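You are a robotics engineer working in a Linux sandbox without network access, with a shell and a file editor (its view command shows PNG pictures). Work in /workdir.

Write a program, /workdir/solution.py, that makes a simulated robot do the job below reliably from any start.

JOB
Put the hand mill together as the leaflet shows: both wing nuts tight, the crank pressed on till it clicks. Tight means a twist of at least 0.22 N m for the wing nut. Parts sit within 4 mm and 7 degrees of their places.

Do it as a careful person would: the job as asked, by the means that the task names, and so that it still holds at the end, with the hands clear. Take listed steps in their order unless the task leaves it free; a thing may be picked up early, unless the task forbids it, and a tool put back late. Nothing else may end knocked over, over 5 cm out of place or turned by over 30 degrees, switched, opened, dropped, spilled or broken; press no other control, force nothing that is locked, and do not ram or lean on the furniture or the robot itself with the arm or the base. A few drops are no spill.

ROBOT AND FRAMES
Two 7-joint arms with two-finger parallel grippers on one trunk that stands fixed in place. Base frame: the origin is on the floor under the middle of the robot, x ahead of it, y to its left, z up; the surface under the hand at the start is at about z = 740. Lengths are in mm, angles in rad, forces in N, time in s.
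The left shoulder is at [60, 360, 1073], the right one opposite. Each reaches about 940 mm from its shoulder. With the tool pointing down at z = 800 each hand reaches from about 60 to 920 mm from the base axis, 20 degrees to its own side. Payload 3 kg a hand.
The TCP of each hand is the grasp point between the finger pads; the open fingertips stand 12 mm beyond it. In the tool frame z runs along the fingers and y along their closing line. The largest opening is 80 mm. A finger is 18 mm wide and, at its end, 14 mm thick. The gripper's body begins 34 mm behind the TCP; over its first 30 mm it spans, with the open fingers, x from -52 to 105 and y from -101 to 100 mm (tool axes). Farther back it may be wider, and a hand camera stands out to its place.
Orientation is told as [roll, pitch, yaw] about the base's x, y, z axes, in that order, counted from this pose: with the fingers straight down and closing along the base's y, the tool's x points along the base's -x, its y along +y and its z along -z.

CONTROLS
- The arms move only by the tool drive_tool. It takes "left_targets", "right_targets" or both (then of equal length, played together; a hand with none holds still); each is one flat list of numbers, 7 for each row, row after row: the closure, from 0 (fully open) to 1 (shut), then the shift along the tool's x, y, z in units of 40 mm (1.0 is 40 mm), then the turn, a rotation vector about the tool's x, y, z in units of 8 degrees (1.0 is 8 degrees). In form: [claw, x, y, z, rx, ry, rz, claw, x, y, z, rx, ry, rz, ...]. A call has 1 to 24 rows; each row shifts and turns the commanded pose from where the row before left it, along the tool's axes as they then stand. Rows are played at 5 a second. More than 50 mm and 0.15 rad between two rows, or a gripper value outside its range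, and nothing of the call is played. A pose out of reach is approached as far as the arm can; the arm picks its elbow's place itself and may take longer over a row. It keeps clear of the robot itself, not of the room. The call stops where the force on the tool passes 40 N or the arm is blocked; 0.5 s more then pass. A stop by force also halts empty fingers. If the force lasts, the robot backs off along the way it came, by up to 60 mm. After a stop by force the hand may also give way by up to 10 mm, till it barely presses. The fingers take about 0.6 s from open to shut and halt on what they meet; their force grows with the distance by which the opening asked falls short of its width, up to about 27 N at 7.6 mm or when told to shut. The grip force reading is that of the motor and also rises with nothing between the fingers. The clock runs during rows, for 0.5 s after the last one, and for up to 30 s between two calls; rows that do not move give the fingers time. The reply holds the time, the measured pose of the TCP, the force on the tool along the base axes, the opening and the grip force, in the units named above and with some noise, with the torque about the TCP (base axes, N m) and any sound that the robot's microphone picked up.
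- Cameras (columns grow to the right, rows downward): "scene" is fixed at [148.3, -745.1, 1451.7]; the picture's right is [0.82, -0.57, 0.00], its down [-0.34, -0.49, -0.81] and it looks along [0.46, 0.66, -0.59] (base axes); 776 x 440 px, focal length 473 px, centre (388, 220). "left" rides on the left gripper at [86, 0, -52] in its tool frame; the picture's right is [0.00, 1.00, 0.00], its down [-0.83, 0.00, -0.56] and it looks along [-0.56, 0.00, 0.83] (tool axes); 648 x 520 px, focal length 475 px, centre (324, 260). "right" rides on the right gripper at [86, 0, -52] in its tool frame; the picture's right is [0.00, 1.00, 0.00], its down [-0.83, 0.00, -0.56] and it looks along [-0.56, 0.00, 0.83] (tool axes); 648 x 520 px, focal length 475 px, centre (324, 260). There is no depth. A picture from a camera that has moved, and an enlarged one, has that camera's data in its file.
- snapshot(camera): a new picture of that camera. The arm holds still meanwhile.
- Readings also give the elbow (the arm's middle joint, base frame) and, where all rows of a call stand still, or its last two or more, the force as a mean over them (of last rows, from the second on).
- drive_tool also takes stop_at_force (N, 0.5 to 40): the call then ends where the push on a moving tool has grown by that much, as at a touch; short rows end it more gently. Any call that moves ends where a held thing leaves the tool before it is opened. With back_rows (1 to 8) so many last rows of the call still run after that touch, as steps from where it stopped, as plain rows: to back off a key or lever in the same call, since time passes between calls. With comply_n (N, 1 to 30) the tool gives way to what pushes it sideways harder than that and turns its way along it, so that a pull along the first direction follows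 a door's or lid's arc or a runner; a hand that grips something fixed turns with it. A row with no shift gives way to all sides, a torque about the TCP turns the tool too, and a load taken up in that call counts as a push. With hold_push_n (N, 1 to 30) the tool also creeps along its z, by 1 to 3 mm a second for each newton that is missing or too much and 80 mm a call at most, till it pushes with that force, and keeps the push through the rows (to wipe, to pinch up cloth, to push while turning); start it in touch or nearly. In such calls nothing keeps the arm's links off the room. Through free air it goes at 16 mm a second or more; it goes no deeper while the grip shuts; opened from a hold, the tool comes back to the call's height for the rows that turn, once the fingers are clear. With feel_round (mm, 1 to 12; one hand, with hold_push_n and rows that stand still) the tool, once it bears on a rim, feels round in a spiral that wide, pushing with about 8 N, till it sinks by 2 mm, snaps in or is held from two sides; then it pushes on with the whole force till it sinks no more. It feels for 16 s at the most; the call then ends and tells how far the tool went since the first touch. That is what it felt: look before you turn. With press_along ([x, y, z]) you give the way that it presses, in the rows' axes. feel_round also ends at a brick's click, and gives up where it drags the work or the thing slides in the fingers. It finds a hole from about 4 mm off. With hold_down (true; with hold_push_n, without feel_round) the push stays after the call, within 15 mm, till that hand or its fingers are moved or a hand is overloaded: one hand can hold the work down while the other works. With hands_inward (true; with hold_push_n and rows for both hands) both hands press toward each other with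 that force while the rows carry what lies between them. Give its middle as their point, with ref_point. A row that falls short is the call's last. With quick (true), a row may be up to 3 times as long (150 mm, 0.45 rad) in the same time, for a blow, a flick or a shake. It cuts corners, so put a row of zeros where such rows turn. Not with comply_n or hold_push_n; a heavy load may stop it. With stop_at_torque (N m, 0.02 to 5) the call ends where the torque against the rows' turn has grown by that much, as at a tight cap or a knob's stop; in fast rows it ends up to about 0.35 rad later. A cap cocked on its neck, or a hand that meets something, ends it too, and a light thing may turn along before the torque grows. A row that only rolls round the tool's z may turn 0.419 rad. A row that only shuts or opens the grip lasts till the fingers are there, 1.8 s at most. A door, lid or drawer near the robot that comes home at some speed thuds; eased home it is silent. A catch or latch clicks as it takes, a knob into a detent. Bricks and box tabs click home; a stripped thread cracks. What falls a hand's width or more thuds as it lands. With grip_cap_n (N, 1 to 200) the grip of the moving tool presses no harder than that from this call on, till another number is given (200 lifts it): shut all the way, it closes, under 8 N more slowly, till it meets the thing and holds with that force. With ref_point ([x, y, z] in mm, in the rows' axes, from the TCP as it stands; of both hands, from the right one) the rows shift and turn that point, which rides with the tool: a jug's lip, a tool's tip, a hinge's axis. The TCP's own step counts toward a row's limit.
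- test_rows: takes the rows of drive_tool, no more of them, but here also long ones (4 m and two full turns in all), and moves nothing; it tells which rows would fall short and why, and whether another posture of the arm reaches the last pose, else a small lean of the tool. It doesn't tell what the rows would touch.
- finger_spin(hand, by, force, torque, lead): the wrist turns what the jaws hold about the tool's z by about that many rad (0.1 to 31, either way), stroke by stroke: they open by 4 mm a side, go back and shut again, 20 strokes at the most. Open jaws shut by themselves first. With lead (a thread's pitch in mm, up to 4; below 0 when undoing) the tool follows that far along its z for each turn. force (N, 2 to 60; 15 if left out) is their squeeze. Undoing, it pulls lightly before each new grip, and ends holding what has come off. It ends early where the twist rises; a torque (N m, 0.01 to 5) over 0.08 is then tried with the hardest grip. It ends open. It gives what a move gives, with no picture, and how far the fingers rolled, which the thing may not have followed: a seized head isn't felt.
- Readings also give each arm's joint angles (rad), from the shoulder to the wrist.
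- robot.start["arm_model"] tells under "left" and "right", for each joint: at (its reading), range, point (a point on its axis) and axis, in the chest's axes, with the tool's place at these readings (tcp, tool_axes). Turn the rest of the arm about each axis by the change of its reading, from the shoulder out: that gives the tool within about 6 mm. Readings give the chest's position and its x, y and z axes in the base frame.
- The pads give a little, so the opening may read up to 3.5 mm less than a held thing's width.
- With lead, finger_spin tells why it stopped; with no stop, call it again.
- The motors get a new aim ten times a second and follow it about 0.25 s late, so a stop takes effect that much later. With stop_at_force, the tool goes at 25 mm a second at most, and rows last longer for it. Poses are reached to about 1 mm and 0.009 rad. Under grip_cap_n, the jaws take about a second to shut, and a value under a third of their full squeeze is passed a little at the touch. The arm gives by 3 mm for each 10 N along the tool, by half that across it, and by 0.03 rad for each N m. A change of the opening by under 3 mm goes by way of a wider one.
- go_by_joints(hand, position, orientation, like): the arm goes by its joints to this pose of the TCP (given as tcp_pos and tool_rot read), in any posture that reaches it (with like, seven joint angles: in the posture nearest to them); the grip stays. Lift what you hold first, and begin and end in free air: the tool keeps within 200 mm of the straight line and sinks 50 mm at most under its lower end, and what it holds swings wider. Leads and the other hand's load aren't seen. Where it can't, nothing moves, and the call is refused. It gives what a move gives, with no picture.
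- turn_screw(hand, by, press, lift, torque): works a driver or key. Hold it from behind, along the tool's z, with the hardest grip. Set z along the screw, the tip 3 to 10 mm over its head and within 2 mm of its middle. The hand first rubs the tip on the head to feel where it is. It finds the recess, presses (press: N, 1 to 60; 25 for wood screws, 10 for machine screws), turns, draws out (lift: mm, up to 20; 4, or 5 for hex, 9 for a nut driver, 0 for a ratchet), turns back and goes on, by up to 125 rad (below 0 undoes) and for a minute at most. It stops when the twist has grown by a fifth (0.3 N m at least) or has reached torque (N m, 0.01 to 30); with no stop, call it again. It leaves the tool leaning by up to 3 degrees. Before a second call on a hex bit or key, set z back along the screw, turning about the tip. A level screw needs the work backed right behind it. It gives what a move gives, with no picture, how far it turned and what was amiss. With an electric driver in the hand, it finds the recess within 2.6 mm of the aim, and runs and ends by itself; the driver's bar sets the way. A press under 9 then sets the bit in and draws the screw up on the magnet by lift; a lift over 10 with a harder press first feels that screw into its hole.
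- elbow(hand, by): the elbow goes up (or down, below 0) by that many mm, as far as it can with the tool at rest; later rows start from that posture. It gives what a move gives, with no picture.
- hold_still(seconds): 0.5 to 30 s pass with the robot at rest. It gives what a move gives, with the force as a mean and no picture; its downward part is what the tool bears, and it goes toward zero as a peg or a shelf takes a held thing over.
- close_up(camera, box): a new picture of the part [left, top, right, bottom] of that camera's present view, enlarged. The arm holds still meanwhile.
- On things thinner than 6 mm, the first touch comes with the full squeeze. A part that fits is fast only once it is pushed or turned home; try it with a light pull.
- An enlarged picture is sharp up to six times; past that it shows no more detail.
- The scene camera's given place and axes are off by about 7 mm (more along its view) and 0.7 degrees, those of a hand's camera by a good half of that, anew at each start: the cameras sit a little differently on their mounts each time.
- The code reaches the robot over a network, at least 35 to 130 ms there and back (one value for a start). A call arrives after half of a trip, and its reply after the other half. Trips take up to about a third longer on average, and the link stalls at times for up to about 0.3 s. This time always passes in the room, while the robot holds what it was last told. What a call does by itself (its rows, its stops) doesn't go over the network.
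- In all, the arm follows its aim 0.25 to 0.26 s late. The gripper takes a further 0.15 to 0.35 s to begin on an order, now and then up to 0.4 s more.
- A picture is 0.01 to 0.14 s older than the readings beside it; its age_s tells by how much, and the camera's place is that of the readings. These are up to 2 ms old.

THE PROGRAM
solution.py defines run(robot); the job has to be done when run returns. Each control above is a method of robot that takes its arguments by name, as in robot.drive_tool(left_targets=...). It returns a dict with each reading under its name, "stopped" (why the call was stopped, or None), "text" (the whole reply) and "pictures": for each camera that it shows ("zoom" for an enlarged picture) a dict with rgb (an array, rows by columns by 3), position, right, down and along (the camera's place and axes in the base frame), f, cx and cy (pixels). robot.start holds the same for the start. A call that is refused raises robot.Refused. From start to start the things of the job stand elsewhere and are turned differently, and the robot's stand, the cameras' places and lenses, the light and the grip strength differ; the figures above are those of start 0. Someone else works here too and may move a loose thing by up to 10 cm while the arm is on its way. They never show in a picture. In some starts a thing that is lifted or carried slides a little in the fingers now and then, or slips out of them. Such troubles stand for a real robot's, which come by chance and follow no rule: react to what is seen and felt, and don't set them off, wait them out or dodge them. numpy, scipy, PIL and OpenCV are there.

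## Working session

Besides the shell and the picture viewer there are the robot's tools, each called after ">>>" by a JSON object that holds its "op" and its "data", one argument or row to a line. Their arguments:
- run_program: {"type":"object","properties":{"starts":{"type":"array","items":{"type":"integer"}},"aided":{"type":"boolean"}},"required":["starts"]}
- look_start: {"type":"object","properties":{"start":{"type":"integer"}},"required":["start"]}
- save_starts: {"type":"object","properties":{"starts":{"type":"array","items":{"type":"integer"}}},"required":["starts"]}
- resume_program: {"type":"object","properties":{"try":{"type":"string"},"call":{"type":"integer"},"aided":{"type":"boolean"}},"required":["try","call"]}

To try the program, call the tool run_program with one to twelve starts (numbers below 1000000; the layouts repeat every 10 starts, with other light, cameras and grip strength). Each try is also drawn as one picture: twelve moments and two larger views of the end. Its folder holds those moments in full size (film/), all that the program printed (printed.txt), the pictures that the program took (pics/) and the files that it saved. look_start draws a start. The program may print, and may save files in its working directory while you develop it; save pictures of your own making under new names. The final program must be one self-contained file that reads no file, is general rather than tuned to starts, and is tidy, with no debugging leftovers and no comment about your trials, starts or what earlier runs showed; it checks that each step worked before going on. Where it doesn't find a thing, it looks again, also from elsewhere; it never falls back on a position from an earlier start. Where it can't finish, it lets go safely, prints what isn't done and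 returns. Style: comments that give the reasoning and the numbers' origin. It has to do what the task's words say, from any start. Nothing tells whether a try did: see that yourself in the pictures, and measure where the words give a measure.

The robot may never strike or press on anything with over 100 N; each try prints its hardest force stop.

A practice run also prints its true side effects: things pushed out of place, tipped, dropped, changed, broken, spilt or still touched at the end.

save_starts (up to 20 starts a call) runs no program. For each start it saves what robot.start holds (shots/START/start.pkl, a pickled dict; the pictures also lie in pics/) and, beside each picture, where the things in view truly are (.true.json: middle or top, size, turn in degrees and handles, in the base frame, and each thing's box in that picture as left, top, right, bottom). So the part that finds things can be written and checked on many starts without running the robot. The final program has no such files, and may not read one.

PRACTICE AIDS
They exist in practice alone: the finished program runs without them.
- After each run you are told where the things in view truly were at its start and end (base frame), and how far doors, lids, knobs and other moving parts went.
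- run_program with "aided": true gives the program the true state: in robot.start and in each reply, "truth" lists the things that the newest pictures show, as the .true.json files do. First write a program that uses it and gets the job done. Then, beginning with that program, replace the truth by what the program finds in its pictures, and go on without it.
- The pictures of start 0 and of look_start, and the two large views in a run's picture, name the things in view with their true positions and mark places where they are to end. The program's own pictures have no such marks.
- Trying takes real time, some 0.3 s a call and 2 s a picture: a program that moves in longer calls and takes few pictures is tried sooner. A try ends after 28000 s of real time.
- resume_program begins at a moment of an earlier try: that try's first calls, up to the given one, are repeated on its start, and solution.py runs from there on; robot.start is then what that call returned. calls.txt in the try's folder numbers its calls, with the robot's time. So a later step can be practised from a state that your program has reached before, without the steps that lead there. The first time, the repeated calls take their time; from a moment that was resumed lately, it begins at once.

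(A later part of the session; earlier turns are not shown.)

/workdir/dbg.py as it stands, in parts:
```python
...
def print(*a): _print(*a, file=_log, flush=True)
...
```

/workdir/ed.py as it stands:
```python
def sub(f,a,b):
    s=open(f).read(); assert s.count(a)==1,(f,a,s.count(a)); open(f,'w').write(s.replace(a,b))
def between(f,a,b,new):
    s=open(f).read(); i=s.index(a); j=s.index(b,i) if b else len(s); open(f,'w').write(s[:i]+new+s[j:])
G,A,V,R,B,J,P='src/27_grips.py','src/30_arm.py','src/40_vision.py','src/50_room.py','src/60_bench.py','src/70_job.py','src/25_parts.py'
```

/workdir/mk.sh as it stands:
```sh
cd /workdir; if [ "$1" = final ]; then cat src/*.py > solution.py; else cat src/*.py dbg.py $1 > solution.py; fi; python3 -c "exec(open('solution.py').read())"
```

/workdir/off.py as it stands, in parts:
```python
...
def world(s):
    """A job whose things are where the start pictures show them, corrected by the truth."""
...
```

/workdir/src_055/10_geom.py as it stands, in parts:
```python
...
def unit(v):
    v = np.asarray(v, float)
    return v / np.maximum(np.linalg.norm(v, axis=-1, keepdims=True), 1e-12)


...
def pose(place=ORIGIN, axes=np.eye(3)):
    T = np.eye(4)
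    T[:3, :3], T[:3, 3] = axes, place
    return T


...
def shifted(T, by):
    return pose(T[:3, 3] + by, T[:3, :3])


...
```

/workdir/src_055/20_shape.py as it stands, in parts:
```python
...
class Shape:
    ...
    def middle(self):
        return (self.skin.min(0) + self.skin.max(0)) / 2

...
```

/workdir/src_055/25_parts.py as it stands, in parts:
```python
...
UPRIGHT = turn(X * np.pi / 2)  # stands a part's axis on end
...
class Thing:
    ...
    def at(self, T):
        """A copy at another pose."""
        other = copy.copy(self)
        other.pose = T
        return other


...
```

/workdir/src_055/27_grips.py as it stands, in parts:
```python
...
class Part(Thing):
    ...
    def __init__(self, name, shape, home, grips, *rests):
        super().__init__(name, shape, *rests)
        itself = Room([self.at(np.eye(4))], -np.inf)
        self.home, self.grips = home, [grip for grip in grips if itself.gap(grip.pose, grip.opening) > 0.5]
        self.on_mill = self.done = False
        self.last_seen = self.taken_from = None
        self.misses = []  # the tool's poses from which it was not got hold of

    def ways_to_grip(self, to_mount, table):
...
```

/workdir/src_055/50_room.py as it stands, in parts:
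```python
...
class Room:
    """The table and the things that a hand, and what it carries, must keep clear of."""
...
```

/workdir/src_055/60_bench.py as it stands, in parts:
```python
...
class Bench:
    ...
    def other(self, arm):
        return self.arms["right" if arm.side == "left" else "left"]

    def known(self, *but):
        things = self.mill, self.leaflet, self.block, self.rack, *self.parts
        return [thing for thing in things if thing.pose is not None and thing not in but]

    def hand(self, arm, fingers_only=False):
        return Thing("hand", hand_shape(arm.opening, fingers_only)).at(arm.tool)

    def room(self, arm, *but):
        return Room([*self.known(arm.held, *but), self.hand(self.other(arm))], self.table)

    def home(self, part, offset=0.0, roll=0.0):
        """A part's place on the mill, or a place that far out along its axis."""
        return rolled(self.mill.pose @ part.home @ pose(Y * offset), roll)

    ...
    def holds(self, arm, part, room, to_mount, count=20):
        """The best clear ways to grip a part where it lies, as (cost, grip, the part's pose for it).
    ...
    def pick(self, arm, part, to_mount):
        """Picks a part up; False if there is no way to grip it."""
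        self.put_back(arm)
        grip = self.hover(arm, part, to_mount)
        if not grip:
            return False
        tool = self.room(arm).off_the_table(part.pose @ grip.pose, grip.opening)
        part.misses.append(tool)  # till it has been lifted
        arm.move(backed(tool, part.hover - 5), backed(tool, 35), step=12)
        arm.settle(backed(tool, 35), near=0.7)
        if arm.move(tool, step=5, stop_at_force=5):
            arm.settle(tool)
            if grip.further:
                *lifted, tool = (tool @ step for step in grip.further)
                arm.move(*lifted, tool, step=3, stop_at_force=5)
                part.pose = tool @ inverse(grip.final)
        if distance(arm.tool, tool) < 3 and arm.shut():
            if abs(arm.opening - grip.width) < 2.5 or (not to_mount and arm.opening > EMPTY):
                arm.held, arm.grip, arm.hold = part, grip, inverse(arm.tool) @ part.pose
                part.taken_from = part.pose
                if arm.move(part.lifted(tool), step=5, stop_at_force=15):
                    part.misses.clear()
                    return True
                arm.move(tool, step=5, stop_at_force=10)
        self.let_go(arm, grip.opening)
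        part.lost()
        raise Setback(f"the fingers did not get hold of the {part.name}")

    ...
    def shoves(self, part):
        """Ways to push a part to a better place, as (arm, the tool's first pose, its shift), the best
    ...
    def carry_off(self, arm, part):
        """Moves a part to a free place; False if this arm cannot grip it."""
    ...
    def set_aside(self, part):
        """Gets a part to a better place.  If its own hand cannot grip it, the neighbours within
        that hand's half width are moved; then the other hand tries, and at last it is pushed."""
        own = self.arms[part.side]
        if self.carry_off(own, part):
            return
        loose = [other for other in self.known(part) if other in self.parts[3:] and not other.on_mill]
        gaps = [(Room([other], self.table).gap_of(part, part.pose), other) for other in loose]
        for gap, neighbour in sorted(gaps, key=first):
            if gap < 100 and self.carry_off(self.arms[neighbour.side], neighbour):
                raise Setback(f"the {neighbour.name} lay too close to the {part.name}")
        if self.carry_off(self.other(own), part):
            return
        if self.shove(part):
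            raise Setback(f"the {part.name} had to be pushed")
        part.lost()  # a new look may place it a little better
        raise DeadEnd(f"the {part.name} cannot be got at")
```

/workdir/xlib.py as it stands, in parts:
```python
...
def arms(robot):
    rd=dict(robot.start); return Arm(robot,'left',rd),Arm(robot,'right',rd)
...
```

>>> {"op": "run_program", "data": {
  "starts": [80,81,82,83,84,85,86,87,88,89,90,91],
  "aided": true
}}

```text
start 80: the program ran to its end; ended at 868 s after 588 calls; force stops 0; side effects: mill hopper on the floor; picture: runs/055_start80/film.png
truly, at the start (base frame, mm): mill auger middle [566.0, 243.0, 758.0], turned -13.0 degrees; eared grinding plate middle [910.0, 178.0, 787.0], turned 0.0 degrees; hubbed grinding plate middle [910.0, 253.0, 786.0], turned 121.0 degrees; mill bridge middle [684.0, 26.0, 750.0], turned 73.0 degrees; mill hopper middle [820.0, -364.0, 782.0], turned 80.0 degrees; wing nut middle [842.0, 361.0, 751.0], turned -107.0 degrees; wing nut middle [671.0, 304.0, 751.0], turned -131.0 degrees; mill crank middle [660.0, -440.0, 752.0], turned 153.0 degrees
truly, at the end (base frame, mm): eared grinding plate middle [910.0, 178.0, 787.0], turned 0.0 degrees; hubbed grinding plate middle [745.0, -102.0, 754.0], turned -146.0 degrees; mill bridge middle [730.0, 78.0, 750.0], turned 64.0 degrees; mill hopper middle [356.0, -301.0, 33.0], turned -65.0 degrees; wing nut middle [842.0, 361.0, 751.0], turned -107.0 degrees; mill crank middle [651.0, -420.0, 752.0], turned 159.0 degrees
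Trying again: the hopper is not to be seen.
Trying again: the hopper is not to be seen.
Trying again: the bridge slipped out of the fingers.
Trying again: the hubbed plate had to be pushed.
Trying again: the hubbed plate cannot be got at.
Trying again: the hubbed plate had to be pushed.
Not done: auger, eared plate, hubbed plate, bridge, wing nut, wing nut, crank, hopper

start 81: the program ran to its end; ended at 1163 s after 836 calls; force stops 0; side effects: none; picture: runs/055_start81/film.png
truly, at the start (base frame, mm): mill auger middle [680.0, 192.0, 758.0], turned 24.0 degrees; eared grinding plate middle [910.0, 178.0, 787.0], turned 0.0 degrees; hubbed grinding plate middle [910.0, 253.0, 786.0], turned 121.0 degrees; mill bridge middle [648.0, -4.0, 750.0], turned 90.0 degrees; mill hopper middle [775.0, -390.0, 782.0], turned 115.0 degrees; wing nut middle [780.0, 205.0, 751.0], turned -25.0 degrees; wing nut middle [606.0, -60.0, 751.0], turned 26.0 degrees; mill crank middle [596.0, -394.0, 752.0], turned 179.0 degrees
truly, at the end (base frame, mm): mill auger middle [650.0, -179.0, 879.0], turned 178.0 degrees; eared grinding plate middle [650.0, -126.0, 879.0], turned 73.0 degrees; hubbed grinding plate middle [650.0, -109.0, 878.0], turned 178.0 degrees; mill bridge middle [650.0, -101.0, 879.0], turned 64.0 degrees; mill hopper middle [775.0, -390.0, 782.0], turned 115.0 degrees; wing nut middle [731.0, 159.0, 751.0], turned -18.0 degrees; wing nut middle [590.0, -74.0, 880.0], turned 0.0 degrees; mill crank middle [596.0, -394.0, 752.0], turned 179.0 degrees
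Not done: wing nut, crank, hopper

start 82: the program ran to its end; ended at 1140 s after 815 calls; force stops 0; side effects: none; picture: runs/055_start82/film.png
truly, at the start (base frame, mm): mill auger middle [611.0, 302.0, 758.0], turned -32.0 degrees; eared grinding plate middle [910.0, 278.0, 787.0], turned 0.0 degrees; hubbed grinding plate middle [910.0, 353.0, 786.0], turned 121.0 degrees; mill bridge middle [746.0, 64.0, 750.0], turned 96.0 degrees; mill hopper middle [809.0, -251.0, 782.0], turned 15.0 degrees; wing nut middle [717.0, 133.0, 751.0], turned 10.0 degrees; wing nut middle [593.0, 109.0, 751.0], turned -99.0 degrees; mill crank middle [589.0, -306.0, 752.0], turned 177.0 degrees
truly, at the end (base frame, mm): eared grinding plate middle [650.0, -26.0, 879.0], turned 89.0 degrees; hubbed grinding plate middle [650.0, -9.0, 878.0], turned 151.0 degrees; mill bridge middle [650.0, -1.0, 879.0], turned 84.0 degrees; mill hopper middle [809.0, -251.0, 782.0], turned 15.0 degrees; wing nut middle [729.0, 180.0, 751.0], turned 26.0 degrees; wing nut middle [590.0, 26.0, 880.0], turned 0.0 degrees; mill crank middle [589.0, -306.0, 752.0], turned 177.0 degrees
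Trying again: the fingers did not get hold of the wing nut.
Trying again: the wing nut slipped out of the fingers.
Not done: wing nut, crank, hopper

start 83: the program ran to its end; ended at 566 s after 454 calls; force stops 0; side effects: none; picture: runs/055_start83/film.png
truly, at the start (base frame, mm): mill auger middle [570.0, 293.0, 758.0], turned -6.0 degrees; eared grinding plate middle [910.0, 278.0, 787.0], turned 0.0 degrees; hubbed grinding plate middle [910.0, 353.0, 786.0], turned 121.0 degrees; mill bridge middle [745.0, 165.0, 750.0], turned 80.0 degrees; mill hopper middle [735.0, -197.0, 782.0], turned 38.0 degrees; wing nut middle [680.0, 86.0, 751.0], turned 167.0 degrees; wing nut middle [794.0, 376.0, 751.0], turned 69.0 degrees; mill crank middle [694.0, -396.0, 752.0], turned 162.0 degrees
truly, at the end (base frame, mm): eared grinding plate middle [650.0, -26.0, 879.0], turned 90.0 degrees; hubbed grinding plate middle [650.0, -9.0, 878.0], turned 0.0 degrees; mill bridge middle [732.0, 183.0, 750.0], turned 69.0 degrees; mill hopper middle [735.0, -197.0, 782.0], turned 38.0 degrees; wing nut middle [608.0, 381.0, 751.0], turned -175.0 degrees; wing nut middle [610.0, 261.0, 751.0], turned 2.0 degrees; mill crank middle [694.0, -396.0, 752.0], turned 162.0 degrees
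Not done: bridge, wing nut, wing nut, crank, hopper

start 84: the program ran to its end; ended at 847 s after 590 calls; force stops 0; side effects: mill disc was dropped, not set down; mill hopper was dropped, not set down; picture: runs/055_start84/film.png
truly, at the start (base frame, mm): mill auger middle [609.0, 233.0, 758.0], turned 0.0 degrees; eared grinding plate middle [910.0, 178.0, 787.0], turned 0.0 degrees; hubbed grinding plate middle [910.0, 253.0, 786.0], turned 121.0 degrees; mill bridge middle [629.0, -1.0, 750.0], turned 81.0 degrees; mill hopper middle [653.0, -335.0, 782.0], turned 161.0 degrees; wing nut middle [658.0, 82.0, 751.0], turned -88.0 degrees; wing nut middle [739.0, 298.0, 751.0], turned 163.0 degrees; mill crank middle [668.0, -486.0, 752.0], turned -177.0 degrees
truly, at the end (base frame, mm): eared grinding plate middle [910.0, 178.0, 787.0], turned 0.0 degrees; hubbed grinding plate middle [728.0, 160.0, 754.0], turned 112.0 degrees; mill hopper middle [610.0, -621.0, 782.0], turned -77.0 degrees; wing nut middle [769.0, 241.0, 751.0], turned -179.0 degrees; wing nut middle [739.0, 298.0, 751.0], turned 163.0 degrees; mill crank middle [668.0, -486.0, 752.0], turned -177.0 degrees
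Trying again: the wing nut slipped out of the fingers.
Not done: auger, eared plate, hubbed plate, bridge, wing nut, wing nut, crank, hopper

start 85: the program ran to its end; ended at 786 s after 534 calls; force stops 0; side effects: mill hopper on the floor; picture: runs/055_start85/film.png
truly, at the start (base frame, mm): mill auger middle [583.0, 255.0, 758.0], turned 20.0 degrees; eared grinding plate middle [910.0, 228.0, 787.0], turned 0.0 degrees; hubbed grinding plate middle [910.0, 303.0, 786.0], turned 121.0 degrees; mill bridge middle [708.0, 74.0, 750.0], turned 113.0 degrees; mill hopper middle [786.0, -242.0, 782.0], turned -42.0 degrees; wing nut middle [814.0, 347.0, 751.0], turned 79.0 degrees; wing nut middle [685.0, 336.0, 751.0], turned 153.0 degrees; mill crank middle [606.0, -380.0, 752.0], turned -153.0 degrees
truly, at the end (base frame, mm): mill auger middle [583.0, 255.0, 758.0], turned 20.0 degrees; hubbed grinding plate middle [730.0, 209.0, 754.0], turned 155.0 degrees; mill bridge middle [708.0, 73.0, 750.0], turned 114.0 degrees; wing nut middle [685.0, 336.0, 751.0], turned 153.0 degrees; mill crank middle [609.0, -369.0, 752.0], turned -152.0 degrees
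Trying again: the hopper is not to be seen.
Trying again: the hopper is not to be seen.
Not done: auger, eared plate, hubbed plate, bridge, wing nut, wing nut, crank, hopper

start 86: the program ran to its end; ended at 837 s after 695 calls; force stops 0; side effects: none; picture: runs/055_start86/film.png
truly, at the start (base frame, mm): mill auger middle [610.0, 287.0, 758.0], turned 3.0 degrees; eared grinding plate middle [960.0, 228.0, 787.0], turned 0.0 degrees; hubbed grinding plate middle [960.0, 303.0, 786.0], turned 121.0 degrees; mill bridge middle [740.0, 26.0, 750.0], turned 90.0 degrees; mill hopper middle [796.0, -176.0, 782.0], turned 39.0 degrees; wing nut middle [814.0, 117.0, 751.0], turned 159.0 degrees; wing nut middle [715.0, 265.0, 751.0], turned -33.0 degrees; mill crank middle [740.0, -338.0, 752.0], turned 166.0 degrees
truly, at the end (base frame, mm): mill auger middle [610.0, 287.0, 758.0], turned 3.0 degrees; eared grinding plate middle [960.0, 228.0, 787.0], turned 0.0 degrees; hubbed grinding plate middle [776.0, 122.0, 754.0], turned 95.0 degrees; mill bridge middle [738.0, 210.0, 750.0], turned 105.0 degrees; mill hopper middle [660.0, -490.0, 782.0], turned 39.0 degrees; wing nut middle [813.0, 117.0, 752.0], turned 159.0 degrees; wing nut middle [715.0, 265.0, 751.0], turned -33.0 degrees; mill crank middle [701.0, -370.0, 752.0], turned -100.0 degrees
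ay too close to the hubbed plate.
Trying again: the bridge lay too close to the hubbed plate.
Trying again: the bridge lay too close to the hubbed plate.
Trying again: the bridge lay too close to the hubbed plate.
Trying again: the bridge lay too close to the hubbed plate.
Trying again: the bridge lay too close to the hubbed plate.
Trying again: the bridge lay too close to the hubbed plate.
Trying again: the bridge lay too close to the hubbed plate.
Trying again: the bridge lay too close to the hubbed plate.
Not done: auger, eared plate, hubbed plate, bridge, wing nut, wing nut, crank, hopper

start 87: the program ran to its end; ended at 1022 s after 751 calls; force stops 0; side effects: none; picture: runs/055_start87/film.png
truly, at the start (base frame, mm): mill auger middle [596.0, 328.0, 758.0], turned 2.0 degrees; eared grinding plate middle [910.0, 278.0, 787.0], turned 0.0 degrees; hubbed grinding plate middle [910.0, 353.0, 786.0], turned 121.0 degrees; mill bridge middle [731.0, 166.0, 750.0], turned 80.0 degrees; mill hopper middle [745.0, -209.0, 782.0], turned -20.0 degrees; wing nut middle [767.0, 403.0, 751.0], turned -113.0 degrees; wing nut middle [586.0, 60.0, 751.0], turned -116.0 degrees; mill crank middle [693.0, -398.0, 752.0], turned 148.0 degrees
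truly, at the end (base frame, mm): mill auger middle [650.0, -79.0, 879.0], turned 5.0 degrees; eared grinding plate middle [650.0, -26.0, 879.0], turned 97.0 degrees; hubbed grinding plate middle [650.0, -9.0, 878.0], turned 91.0 degrees; mill bridge middle [649.0, -1.0, 879.0], turned 93.0 degrees; mill hopper middle [745.0, -209.0, 782.0], turned -20.0 degrees; wing nut middle [767.0, 403.0, 751.0], turned -113.0 degrees; wing nut middle [590.0, 26.0, 880.0], turned -180.0 degrees; mill crank middle [693.0, -398.0, 752.0], turned 148.0 degrees
Not done: wing nut, crank, hopper

start 88: the program ran to its end; ended at 1059 s after 734 calls; force stops 0; side effects: none; picture: runs/055_start88/film.png
truly, at the start (base frame, mm): mill auger middle [678.0, 280.0, 758.0], turned -6.0 degrees; eared grinding plate middle [910.0, 228.0, 787.0], turned 0.0 degrees; hubbed grinding plate middle [910.0, 303.0, 786.0], turned 121.0 degrees; mill bridge middle [622.0, 72.0, 750.0], turned 84.0 degrees; mill hopper middle [813.0, -296.0, 782.0], turned 100.0 degrees; wing nut middle [794.0, 122.0, 751.0], turned 151.0 degrees; wing nut middle [782.0, 301.0, 751.0], turned 12.0 degrees; mill crank middle [631.0, -345.0, 752.0], turned 173.0 degrees
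truly, at the end (base frame, mm): eared grinding plate middle [650.0, -76.0, 879.0], turned 90.0 degrees; hubbed grinding plate middle [650.0, -59.0, 878.0], turned 178.0 degrees; mill bridge middle [650.0, -51.0, 879.0], turned 85.0 degrees; mill hopper middle [813.0, -296.0, 782.0], turned 100.0 degrees; wing nut middle [731.0, 171.0, 751.0], turned -133.0 degrees; wing nut middle [590.0, -24.0, 880.0], turned -180.0 degrees; mill crank middle [631.0, -345.0, 752.0], turned 173.0 degrees
Not done: wing nut, crank, hopper

start 89: the program ran to its end; ended at 1005 s after 824 calls; force stops 7, the hardest at 47 N; side effects: none; picture: runs/055_start89/film.png
truly, at the start (base frame, mm): mill auger middle [591.0, 399.0, 758.0], turned 4.0 degrees; eared grinding plate middle [910.0, 378.0, 787.0], turned 0.0 degrees; hubbed grinding plate middle [910.0, 453.0, 786.0], turned 121.0 degrees; mill bridge middle [633.0, 252.0, 750.0], turned 104.0 degrees; mill hopper middle [722.0, -117.0, 782.0], turned -27.0 degrees; wing nut middle [646.0, 119.0, 751.0], turned 12.0 degrees; wing nut middle [820.0, 315.0, 751.0], turned -98.0 degrees; mill crank middle [609.0, -293.0, 752.0], turned 160.0 degrees
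truly, at the end (base frame, mm): mill auger middle [591.0, 399.0, 758.0], turned 4.0 degrees; eared grinding plate middle [910.0, 378.0, 787.0], turned 0.0 degrees; hubbed grinding plate middle [685.0, 387.0, 754.0], turned 90.0 degrees; mill bridge middle [650.0, 241.0, 750.0], turned 106.0 degrees; mill hopper middle [650.0, 22.0, 949.0], turned -60.0 degrees; mill crank middle [650.0, -220.0, 752.0], turned 166.0 degrees
ay too close to the hubbed plate.
Trying again: the bridge lay too close to the hubbed plate.
Trying again: the bridge lay too close to the hubbed plate.
Trying again: the bridge lay too close to the hubbed plate.
Trying again: the bridge lay too close to the hubbed plate.
Trying again: the bridge lay too close to the hubbed plate.
Trying again: the bridge lay too close to the hubbed plate.
Trying again: the bridge lay too close to the hubbed plate.
Trying again: the bridge lay too close to the hubbed plate.
Not done: auger, eared plate, hubbed plate, bridge, wing nut, wing nut, crank, hopper

start 90: the program ran to its end; ended at 1074 s after 687 calls; force stops 0; side effects: mill auger on the floor; mill disc on the floor; mill hopper was dropped, not set down; mill disc was dropped, not set down; picture: runs/055_start90/film.png
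truly, at the start (base frame, mm): mill auger middle [566.0, 243.0, 758.0], turned -13.0 degrees; eared grinding plate middle [910.0, 178.0, 787.0], turned 0.0 degrees; hubbed grinding plate middle [910.0, 253.0, 786.0], turned 121.0 degrees; mill bridge middle [684.0, 26.0, 750.0], turned 73.0 degrees; mill hopper middle [820.0, -364.0, 782.0], turned 80.0 degrees; wing nut middle [842.0, 361.0, 751.0], turned -107.0 degrees; wing nut middle [671.0, 304.0, 751.0], turned -131.0 degrees; mill crank middle [660.0, -440.0, 752.0], turned 153.0 degrees
truly, at the end (base frame, mm): eared grinding plate middle [910.0, 178.0, 787.0], turned 0.0 degrees; mill bridge middle [683.0, 24.0, 750.0], turned 73.0 degrees; mill hopper middle [652.0, -659.0, 782.0], turned -137.0 degrees; mill crank middle [611.0, -419.0, 752.0], turned 152.0 degrees
Trying again: the crank lay too close to the hopper.
Trying again: the hopper had to be pushed.
Trying again: the hopper had to be pushed.
Trying again: the hopper had to be pushed.
Trying again: the hubbed plate is not to be seen.
Trying again: the hubbed plate is not to be seen.
Not done: auger, eared plate, hubbed plate, bridge, wing nut, wing nut, crank, hopper

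start 91: the program ran to its end; ended at 1229 s after 847 calls; force stops 0; side effects: none; picture: runs/055_start91/film.png
truly, at the start (base frame, mm): mill auger middle [680.0, 192.0, 758.0], turned 24.0 degrees; eared grinding plate middle [910.0, 178.0, 787.0], turned 0.0 degrees; hubbed grinding plate middle [910.0, 253.0, 786.0], turned 121.0 degrees; mill bridge middle [648.0, -4.0, 750.0], turned 90.0 degrees; mill hopper middle [775.0, -390.0, 782.0], turned 115.0 degrees; wing nut middle [780.0, 205.0, 751.0], turned -25.0 degrees; wing nut middle [606.0, -60.0, 751.0], turned 26.0 degrees; mill crank middle [596.0, -394.0, 752.0], turned 179.0 degrees
truly, at the end (base frame, mm): mill auger middle [650.0, -179.0, 879.0], turned 179.0 degrees; eared grinding plate middle [650.0, -126.0, 879.0], turned 89.0 degrees; hubbed grinding plate middle [650.0, -109.0, 878.0], turned 178.0 degrees; mill bridge middle [650.0, -101.0, 879.0], turned -93.0 degrees; mill hopper middle [775.0, -390.0, 782.0], turned 115.0 degrees; wing nut middle [727.0, 120.0, 751.0], turned -24.0 degrees; wing nut middle [590.0, -74.0, 880.0], turned 0.0 degrees; mill crank middle [596.0, -394.0, 752.0], turned 179.0 degrees
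Trying again: the fingers did not get hold of the bridge.
Trying again: the fingers did not get hold of the wing nut.
Not done: wing nut, crank, hopper
```

```bash
cd /workdir; for s in 80 81 82 83 84 85 86 87 88 89 90 91; do echo "== $s"; grep -h 'PLAN\|####\|leant\|LET SLIP\|dev: st\|dev: no\|passed its limit\|Traceback\|Error\|== DONE bridge' runs/055_start$s/log.txt | cut -c1-150; done
```

```text
== 80
PLAN 2
[  90 #75] #### hopper in mounting grip after 24 s
[  95 #79] LET SLIP hopper [649.3, -231.4, 1035.9]
[ 430 #301] #### UNRECOVERED the hopper is not to be seen
[ 447 #315] #### hubbed plate in mounting grip after 16 s
[ 454 #319] LET SLIP hubbed plate [674.4, 101.2, 819.8]
[ 542 #383] #### hubbed plate in mounting grip after 84 s
[ 542 #386] LET SLIP hubbed plate [662.9, -5.7, 856.4]
[ 738 #497] #### UNRECOVERED the hubbed plate cannot be got at
dev: no grip to stand it
[ 779 #523] #### bridge in mounting grip after 21 s
[ 807 #543] #### crank in mounting grip after 15 s
[ 807 #546] LET SLIP crank [706.0, -447.4, 803.3]
[ 852 #571] #### crank in mounting grip after 39 s
== 81
PLAN 0
[ 130 #104] #### auger in mounting grip after 20 s
[ 198 #156] #### eared plate in mounting grip after 23 s
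[ 266 #214] #### hubbed plate in mounting grip after 23 s
dev: standing it at 0.11868445581202886
[ 388 #313] #### bridge in mounting grip after 36 s
[ 427 #355] == DONE bridge real 609
[ 452 #374] #### wing nut in mounting grip after 20 s
[ 452 #377] LET SLIP wing nut [648.0, 74.7, 782.8]
[ 576 #457] #### wing nut in mounting grip after 119 s
[ 576 #460] LET SLIP wing nut [629.8, 35.6, 819.8]
[ 714 #548] #### wing nut in mounting grip after 131 s
[1056 #760] #### wing nut in mounting grip after 52 s
[1056 #763] LET SLIP wing nut [784.7, 195.5, 805.7]
[1142 #821] #### wing nut in mounting grip after 80 s
== 82
PLAN 0
[ 128 #103] #### auger in mounting grip after 18 s
[ 187 #150] #### eared plate in mounting grip after 19 s
[ 240 #193] #### hubbed plate in mounting grip after 18 s
dev: standing it at 0.11885271793651776
[ 345 #269] #### bridge in mounting grip after 35 s
[ 378 #304] == DONE bridge real 543
[ 402 #322] #### wing nut in mounting grip after 20 s
[ 411 #327] LET SLIP wing nut [590.3, 60.5, 882.0]
[ 496 #385] #### wing nut in mounting grip after 81 s
[ 500 #389] LET SLIP wing nut [588.6, 60.0, 880.4]
[ 765 #572] #### wing nut in mounting grip after 260 s
[1075 #766] #### wing nut in mounting grip after 19 s
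[1075 #769] LET SLIP wing nut [723.4, 164.0, 812.7]
[1119 #799] #### wing nut in mounting grip after 38 s
== 83
PLAN 0
[ 128 #104] #### auger in mounting grip after 17 s
[ 202 #171] #### eared plate in mounting grip after 20 s
[ 256 #215] #### hubbed plate in mounting grip after 18 s
dev: standing it at 0.11831130550778443
[ 319 #264] #### UNRECOVERED the bridge slipped out of the fingers
[ 383 #310] #### wing nut in mounting grip after 58 s
[ 385 #315] LET SLIP wing nut [641.7, 320.9, 804.7]
[ 428 #342] #### wing nut in mounting grip after 38 s
[ 429 #347] LET SLIP wing nut [602.2, 418.7, 929.1]
[ 467 #374] #### wing nut in mounting grip after 32 s
[ 498 #399] #### wing nut in mounting grip after 19 s
[ 500 #404] LET SLIP wing nut [566.1, 513.5, 1074.7]
[ 542 #433] #### wing nut in mounting grip after 35 s
[ 546 #437] #### wing nut in mounting grip after 0 s
== 84
PLAN 1
dev: no grip to stand it
[  98 #78] #### bridge in mounting grip after 23 s
[  98 #78] #### bridge in mounting grip after 0 s
[  98 #81] LET SLIP bridge [569.6, 3.1, 849.3]
[ 148 #111] #### bridge in mounting grip after 44 s
[ 150 #113] #### UNRECOVERED the bridge slipped out of the fingers
[ 175 #130] #### hubbed plate in mounting grip after 19 s
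[ 180 #134] LET SLIP hubbed plate [704.6, 164.1, 823.8]
[ 272 #198] #### hubbed plate in mounting grip after 88 s
[ 272 #201] LET SLIP hubbed plate [712.3, 168.3, 885.8]
[ 318 #229] #### hubbed plate in mounting grip after 38 s
[ 355 #260] #### hopper in mounting grip after 20 s
[ 355 #263] LET SLIP hopper [649.6, -276.0, 1037.2]
[ 451 #326] #### hopper in mounting grip after 89 s
[ 451 #329] LET SLIP hopper [649.6, -326.4, 1085.9]
[ 534 #374] #### hopper in mounting grip after 74 s
[ 611 #427] #### wing nut in mounting grip after 57 s
[ 617 #431] LET SLIP wing nut [588.4, -40.6, 879.8]
[ 830 #575] #### wing nut in mounting grip after 209 s
== 85
PLAN 2
[  96 #75] #### hopper in mounting grip after 23 s
[  96 #78] LET SLIP hopper [783.9, -292.4, 963.2]
[ 145 #104] #### hopper in mounting grip after 41 s
[ 151 #108] LET SLIP hopper [674.7, -205.1, 1035.4]
[ 475 #317] #### UNRECOVERED the hopper is not to be seen
[ 495 #334] #### hubbed plate in mounting grip after 19 s
[ 499 #338] LET SLIP hubbed plate [705.9, 208.6, 820.8]
[ 587 #394] #### hubbed plate in mounting grip after 84 s
[ 587 #397] LET SLIP hubbed plate [692.9, 181.9, 797.5]
[ 633 #423] #### hubbed plate in mounting grip after 40 s
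dev: no grip to stand it
[ 676 #456] #### bridge in mounting grip after 25 s
[ 716 #486] #### crank in mounting grip after 23 s
[ 716 #489] LET SLIP crank [664.9, -375.6, 784.8]
[ 764 #515] #### crank in mounting grip after 43 s
== 86
PLAN 2
[  88 #66] #### hopper in mounting grip after 21 s
[  88 #69] LET SLIP hopper [803.9, -228.1, 953.1]
[ 130 #93] #### hopper in mounting grip after 34 s
[ 130 #96] LET SLIP hopper [804.3, -232.1, 895.0]
[ 171 #122] #### hopper in mounting grip after 35 s
[ 171 #125] LET SLIP hopper [805.2, -234.0, 977.8]
[ 216 #155] #### hopper in mounting grip after 38 s
[ 252 #183] #### hubbed plate in mounting grip after 20 s
[ 257 #187] LET SLIP hubbed plate [768.5, 118.4, 821.0]
[ 715 #612] #### UNRECOVERED the bridge lay too close to the hubbed plate
dev: no grip to stand it
[ 738 #631] #### bridge in mounting grip after 20 s
[ 770 #652] #### crank in mounting grip after 18 s
[ 770 #655] LET SLIP crank [784.5, -350.5, 802.1]
[ 815 #681] #### crank in mounting grip after 40 s
== 87
PLAN 0
[ 155 #117] #### auger in mounting grip after 18 s
[ 214 #168] #### eared plate in mounting grip after 21 s
[ 272 #220] #### hubbed plate in mounting grip after 19 s
dev: standing it at 0.12328566887994256
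[ 381 #303] #### bridge in mounting grip after 34 s
[ 417 #337] == DONE bridge real 626
[ 446 #358] #### wing nut in mounting grip after 25 s
[ 458 #364] LET SLIP wing nut [589.9, 61.6, 879.7]
[ 590 #450] #### wing nut in mounting grip after 128 s
[ 590 #453] LET SLIP wing nut [608.6, 122.3, 879.4]
[ 732 #558] #### wing nut in mounting grip after 136 s
== 88
PLAN 0
[  87 #63] #### auger in mounting grip after 21 s
[ 151 #118] #### eared plate in mounting grip after 19 s
[ 205 #159] #### hubbed plate in mounting grip after 20 s
dev: standing it at 0.12246439009335008
[ 317 #241] #### bridge in mounting grip after 35 s
[ 346 #264] == DONE bridge real 504
[ 369 #280] #### wing nut in mounting grip after 18 s
[ 369 #283] LET SLIP wing nut [752.8, 255.0, 793.6]
[ 495 #363] #### wing nut in mounting grip after 121 s
[ 500 #367] LET SLIP wing nut [629.3, 80.4, 851.3]
[ 570 #414] #### wing nut in mounting grip after 63 s
[ 878 #606] #### wing nut in mounting grip after 17 s
[ 884 #610] LET SLIP wing nut [710.6, 9.0, 880.2]
[ 961 #658] #### wing nut in mounting grip after 73 s
[ 965 #662] LET SLIP wing nut [710.0, 9.2, 879.5]
[1040 #716] #### wing nut in mounting grip after 71 s
== 89
PLAN 2
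[ 164 #124] #### hopper in mounting grip after 22 s
[ 164 #127] LET SLIP hopper [722.1, -170.3, 965.7]
[ 206 #157] #### hopper in mounting grip after 37 s
[ 210 #161] LET SLIP hopper [650.8, -28.5, 1036.2]
     [ 223 #171] STOP stopped in row 19 (right hand): the force on the tool passed its limit at 40 N (the readings are from after the stop); the comma
     [ 236 #180] STOP stopped in row 14 (right hand): the force on the tool passed its limit at 45 N (the readings are from after the stop); the comma
     [ 262 #194] STOP stopped in row 13 (right hand): the force on the tool passed its limit at 45 N (the readings are from after the stop); the comma
     [ 410 #291] STOP stopped in row 14 (right hand): the force on the tool passed its limit at 47 N (the readings are from after the stop); the comma
     [ 422 #300] STOP stopped in row 14 (right hand): the force on the tool passed its limit at 44 N (the readings are from after the stop); the comma
     [ 442 #313] STOP stopped in row 14 (right hand): the force on the tool passed its limit at 46 N (the readings are from after the stop); the comma
     [ 455 #322] STOP stopped in row 20 (right hand): the force on the tool passed its limit at 42 N (the readings are from after the stop); the comma
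[ 460 #322] #### UNRECOVERED the right arm was stopped on its way
[ 486 #339] #### hubbed plate in mounting grip after 17 s
[ 490 #343] LET SLIP hubbed plate [678.6, 380.8, 820.0]
[ 887 #730] #### UNRECOVERED the bridge lay too close to the hubbed plate
dev: no grip to stand it
[ 910 #750] #### bridge in mounting grip after 19 s
[ 942 #775] #### crank in mounting grip after 20 s
[ 942 #778] LET SLIP crank [685.3, -255.3, 819.0]
[ 988 #806] #### crank in mounting grip after 41 s
== 90
PLAN 2
[  95 #78] #### hopper in mounting grip after 24 s
[  95 #81] LET SLIP hopper [776.8, -365.7, 1037.3]
[ 139 #108] #### hopper in mounting grip after 37 s
[ 139 #111] LET SLIP hopper [777.3, -371.2, 958.2]
[ 180 #137] #### hopper in mounting grip after 34 s
[ 180 #140] LET SLIP hopper [702.9, -287.0, 1037.1]
[ 452 #310] #### hopper in mounting grip after 266 s
[ 489 #339] #### hubbed plate in mounting grip after 20 s
[ 494 #343] #### hubbed plate in mounting grip after 0 s
[ 494 #346] LET SLIP hubbed plate [586.2, 305.1, 1019.6]
[ 895 #549] #### UNRECOVERED the hubbed plate is not to be seen
dev: no grip to stand it
[ 918 #566] #### bridge in mounting grip after 22 s
[ 988 #626] #### crank in mounting grip after 53 s
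[ 988 #629] LET SLIP crank [646.0, -494.6, 781.8]
[1056 #669] #### crank in mounting grip after 63 s
== 91
PLAN 0
[ 123 #97] #### auger in mounting grip after 17 s
[ 194 #156] #### eared plate in mounting grip after 20 s
[ 254 #205] #### hubbed plate in mounting grip after 21 s
dev: standing it at 0.11963957388148928
[ 400 #305] #### bridge in mounting grip after 34 s
[ 441 #343] == DONE bridge real 627
[ 524 #398] #### wing nut in mounting grip after 78 s
[ 528 #402] LET SLIP wing nut [588.6, -40.6, 882.3]
[ 606 #459] #### wing nut in mounting grip after 73 s
[ 610 #463] LET SLIP wing nut [589.9, -40.0, 881.4]
[ 689 #514] #### wing nut in mounting grip after 74 s
[1008 #709] #### wing nut in mounting grip after 28 s
[1008 #712] LET SLIP wing nut [758.7, 131.5, 808.8]
[1204 #828] #### wing nut in mounting grip after 189 s
```

```bash
cd /workdir; for s in 86 89; do echo "=== $s"; grep -A30 'LET SLIP hubbed' runs/055_start$s/log.txt | grep -v 'False s0\.\| held \|touch' | cut -c1-185 | head -24; grep 'survey\|] mill' runs/055_start$s/log.txt | cut -c1-330; done; echo; grep -A14 '#161\] LET' runs/055_start89/log.txt | cut -c1-100,200-330
```

```text
=== 86
[ 257 #187] LET SLIP hubbed plate [768.5, 118.4, 821.0]
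[ 261 #188] LOST hubbed plate [753.2 125.2 813.3] [([776.0, 122.0, 754.0], 179, 95.0)]
dev: dev drop
[ 277 #198] examine hubbed plate True s1.66 e0.76  [775.8 122.5 754. ] tilt 179  err[-0.2  0.5 -0. ] tilt179 [17, 18, 19]
[ 277 #198] pick hubbed plate False 79.5 
[ 282 #200] pick hubbed plate False 79.5 
[ 282 #202] pick wing nut False 79.5 
[ 289 #208] saw bridge [739.5  25.1 749.8] s1.47  err[-0.5 -0.9 -0.2] tilt90 20
[ 302 #218] pick bridge True 19.3 0
[ 319 #231] put down
Trying again: the bridge lay too close to the hubbed plate.
[ 319 #231] pick hubbed plate False 40.3 
[ 320 #233] pick hubbed plate False 40.3 
[ 320 #235] pick wing nut False 40.3 
[ 323 #240] saw bridge [777.7 210.  750.6] s1.45  err[-1.3 -1.   0.6] tilt90 23
[ 336 #250] pick bridge True 19.1 0
[ 349 #263] put down
Trying again: the bridge lay too close to the hubbed plate.
[ 354 #267] pick hubbed plate False 39.9 
[ 355 #269] pick hubbed plate False 39.9 
[ 356 #271] pick wing nut False 39.9 
[ 361 #276] saw bridge [779.2 209.4 750.5] s1.48  err[-0.8 -0.6  0.5] tilt90 26
[ 377 #287] pick bridge True 19.1 0
[  50 #39] mill [699.3 -80.5 880.3] [1.4 0.3 3.1] e0.81 [array([ 1.6,  0.1,  0.4, -6.3, -4.4, -3. ]), array([ 5.2, -1.9, -1.1,  4. , 11. ,  0.4])]
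[  67 #52] survey leaflet [1066 -215  874]; block [ 891 -461  751]; rack [962 263 752]; auger [607 286 758]; eared plate [963 229 788]; hubbed plate [959 303 787]; bridge [741  25 750]; wing nut [716 265 751]; wing nut [814 117 751]; crank [ 740 -339  752]; hopper [ 796 -177  783]
=== 89
[ 490 #343] LET SLIP hubbed plate [678.6, 380.8, 820.0]
[ 495 #344] LOST hubbed plate [663.4 388.8 812.6] [([685.0, 387.0, 754.0], 180, 90.0)]
dev: dev drop
[ 513 #354] examine hubbed plate True s1.67 e0.80  [685.2 387.7 753.8] tilt 180  err[ 0.2  0.7 -0.2] tilt180 [51, 52, 53]
[ 513 #354] pick hubbed plate False 79.9 
[ 518 #356] pick hubbed plate False 79.9 
[ 520 #358] pick wing nut False 79.9 
[ 526 #364] saw bridge [633.1 251.2 750. ] s1.46  err[ 0.1 -0.8  0. ] tilt90 54
[ 539 #374] pick bridge True 19.3 0
[ 549 #383] put down
Trying again: the bridge lay too close to the hubbed plate.
[ 549 #383] pick hubbed plate False 40.2 
[ 550 #385] pick hubbed plate False 40.2 
[ 550 #387] pick wing nut False 40.2 
[ 553 #392] saw bridge [648.8 241.5 750.4] s1.43  err[-0.2 -0.5  0.4] tilt90 57
[ 566 #403] pick bridge True 19.1 0
[ 575 #411] put down
Trying again: the bridge lay too close to the hubbed plate.
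[ 579 #415] pick hubbed plate False 40.4 
[ 580 #417] pick hubbed plate False 40.4 
[ 581 #419] pick wing nut False 40.4 
[ 585 #424] saw bridge [649.9 240.  750.4] s1.42  err[-0.1  0.   0.4] tilt90 60
[ 599 #435] pick bridge True 19.1 0
[  48 #42] mill [649.6  69.7 880.1] [2.5 0.6 0.6] e0.82 [array([-1.1,  4.5,  0.8,  3.2,  0.1, -1. ]), array([ 0.9,  1.1, -4.2, -7. ,  0.4,  1.7])]
[  64 #55] survey leaflet [1068  101  873]; block [ 840 -311  751]; rack [909 412 752]; auger [590 399 758]; eared plate [910 378 787]; hubbed plate [909 453 786]; bridge [633 251 750]; wing nut [646 119 750]; wing nut [821 315 750]; crank [ 609 -294  752]; hopper [ 723 -117  783]

[ 210 #161] LET SLIP hopper [650.8, -28.5, 1036.2]
[ 215 #162] LOST hopper [ 650.6   22.2 1030.8] [([650.0, 22.0, 949.0], 1, -30.0)]
dev: dev drop
[ 218 #166] examine hopper False s0.73  [14]
[ 223 #169] examine hopper False s0.84  [15]
     [ 223 #171] STOP stopped in row 19 (right hand): the force on the tool passed its limit at 40 N1.7] [ 607.1   45.9 1001.5] 79.9
Trying again: the right arm was stopped on its way.
[ 231 #175] examine hopper False s0.73  [16]
[ 236 #178] examine hopper False s0.81  [17]
     [ 236 #180] STOP stopped in row 14 (right hand): the force on the tool passed its limit at 45 N0.7] [608.3 -10.6 997.2] 79.9
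Trying again: the right arm was stopped on its way.
[ 256 #189] examine hopper False s0.76  [18]
[ 262 #192] examine hopper False s0.74  [19]
     [ 262 #194] STOP stopped in row 13 (right hand): the force on the tool passed its limit at 45 N0.2] [609.  -12.3 997.3] 79.9
Trying again: the right arm was stopped on its way.
```

```bash
cd /workdir; python3 - <<'E'
from ed import *
sub(B,'''        return Room([*self.known(arm.held, *but), self.hand(self.other(arm))], self.table)
''','''        things, hopper = [*self.known(arm.held, *but), self.hand(self.other(arm))], self.parts[-1]
        if hopper.pose is None and hopper.last_seen is not None:  # it may have dropped into the mill's neck
            things.append(hopper.at(self.home(hopper)))
        return Room(things, self.table)
''')
sub(B,'''        that hand's half width are moved; then the other hand tries, and at last it is pushed."""''','''        that hand's half width are moved, once each; then the other hand tries, and at last it is pushed."""''')
sub(B,'''            if gap < 100 and self.carry_off(self.arms[neighbour.side], neighbour):
''','''            if gap < 100 and neighbour not in part.cleared and self.carry_off(self.arms[neighbour.side], neighbour):
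                part.cleared.append(neighbour)
''')
sub(B,'''                    part.misses.clear()
''','''                    part.misses, part.cleared = [], []
''')
sub(G,'''        self.misses = []  # the tool's poses from which it was not got hold of
''','''        # Since it was last lifted: the tool's poses that missed it, and the neighbours that were moved for it.
        self.misses, self.cleared = [], []
''')
E
cat > t36.py <<'E'
exec(open('off.py').read())
for s,c,nut in ((6,(776,122),None),(9,(685,387),(650,380))):
  j=world(s)
  for q in j.parts[:2]: q.pose=j.home(q); q.on_mill=q.done=True
  if nut: j.parts[4].pose=pose((*nut,740),UPRIGHT)
  p=j.parts[2]; p.pose=pose((*c,768),UPRIGHT.T); arm=j.arms['left']
  print([q.middle.round().tolist() for q in j.parts[3:6]])
  for k in range(3):
    H=j.holds(arm,p,j.room(arm,p),False); print(s,p.middle,'holds',len(H))
    if H: break
    t0=time.time(); S=j.shoves(p); print('  shoves',[(a.side,sh.round().tolist()) for a,t,sh in S[:3]],'%.0fs'%(time.time()-t0))
    if not S: break
    p.pose=shifted(p.pose,S[0][2]-8*unit(S[0][2]))
E
python3 t36.py; awk 'length>120' src/*.py; grep 'pick wing nut True\|put down' -A0 runs/055_start89/log.txt | head -3;  grep -B3 -A25 'LET SLIP hubbed plate .662' runs/055_start80/log.txt | grep -v 'False s0\.\| held ' | cut -c1-170
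```

```text
[[740.0, 26.0, 750.0], [814.0, 117.0, 751.0], [715.0, 265.0, 751.0]]
6 [776. 122. 754.] holds 0
  shoves [('left', [0.0, 108.0, 0.0]), ('left', [-41.0, 72.0, 0.0]), ('left', [54.0, 94.0, 0.0])] 3s
6 [776. 222. 754.] holds 2
[[633.0, 252.0, 750.0], [650.0, 380.0, 750.0], [820.0, 315.0, 751.0]]
9 [685. 387. 754.] holds 0
  shoves [('left', [17.0, -29.0, 0.0]), ('left', [29.0, -50.0, 0.0]), ('left', [29.0, -17.0, 0.0])] 4s
9 [697.5 365.3 754. ] holds 2
[ 126 #92] pick wing nut True 13.2 1
--
[ 142 #105] put down
[ 529 #372] saw hubbed plate [701.9 164.1 754.1] s1.80  err[-0.1  0.1  0.1] tilt0 69
[ 542 #383] pick hubbed plate True 31.7 2
[ 542 #383] #### hubbed plate in mounting grip after 84 s
[ 542 #386] LET SLIP hubbed plate [662.9, -5.7, 856.4]
[ 550 #387] LOST hubbed plate [662.7  23.3 868.4] [([707.0, -92.0, 759.0], 7, -128.0)]
dev: dev drop
[ 569 #397] examine hubbed plate True s1.63 e0.79  [706.6 -92.5 759.3] tilt 7  err[-0.4 -0.5  0.3] tilt7 [70, 71, 72]
[ 569 #397] pick hubbed plate False 79.9 
[ 574 #399] pick hubbed plate False 79.9 
[ 581 #405] saw bridge [682.8  25.  750.4] s1.45  err[-1.2 -1.   0.4] tilt90 73
[ 594 #415] pick bridge True 19.1 0
[ 601 #423] LOST bridge [730.   79.8 768.9] [([728.0, 67.0, 750.0], 90, 139.0)]
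Trying again: the bridge slipped out of the fingers.
[ 601 #423] pick hubbed plate False 0.0 
[ 602 #425] pick hubbed plate False 0.0 
[ 606 #427] pick hubbed plate False 79.7 
[ 627 #435] LOST hubbed plate [763.7 -92.4 759.3] [([746.0, -106.0, 754.0], 0, -147.0)]
[ 629 #436] shove hubbed plate True
Trying again: the hubbed plate had to be pushed.
[ 648 #450] examine hubbed plate True s1.77 e0.81  [ 745.8 -107.1  754.1] tilt 0  err[-0.2 -1.1  0.1] tilt0 [76, 77, 78]
[ 648 #450] pick hubbed plate False 79.9 
[ 652 #452] pick hubbed plate False 79.9 
[ 657 #454] pick hubbed plate False 79.7 
[ 657 #454] shove hubbed plate False
[ 657 #454] LOST hubbed plate [ 745.8 -107.1  754.1] [([746.0, -106.0, 754.0], 0, -147.0)]
Trying again: the hubbed plate cannot be got at.
      reach: left hand would fall short: (row 3: joint 1 at its end (1 is at the shoulder); short by 5.0 mm and 0.0 rad; an
```

```bash
cd /workdir; sh mk.sh final; grep -n "dbg\|log.txt" solution.py | head; awk 'length>120' solution.py | wc -l; wc -l solution.py; python3 -c "import ast;ast.parse(open('solution.py').read())"; cp solution.py sol_056.py; rm -rf src_056; cp -r src src_056; python3 -m pyflakes solution.py 2>&1 | head
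```

```text
0
1946 solution.py
python3.13: No module named pyflakes
```

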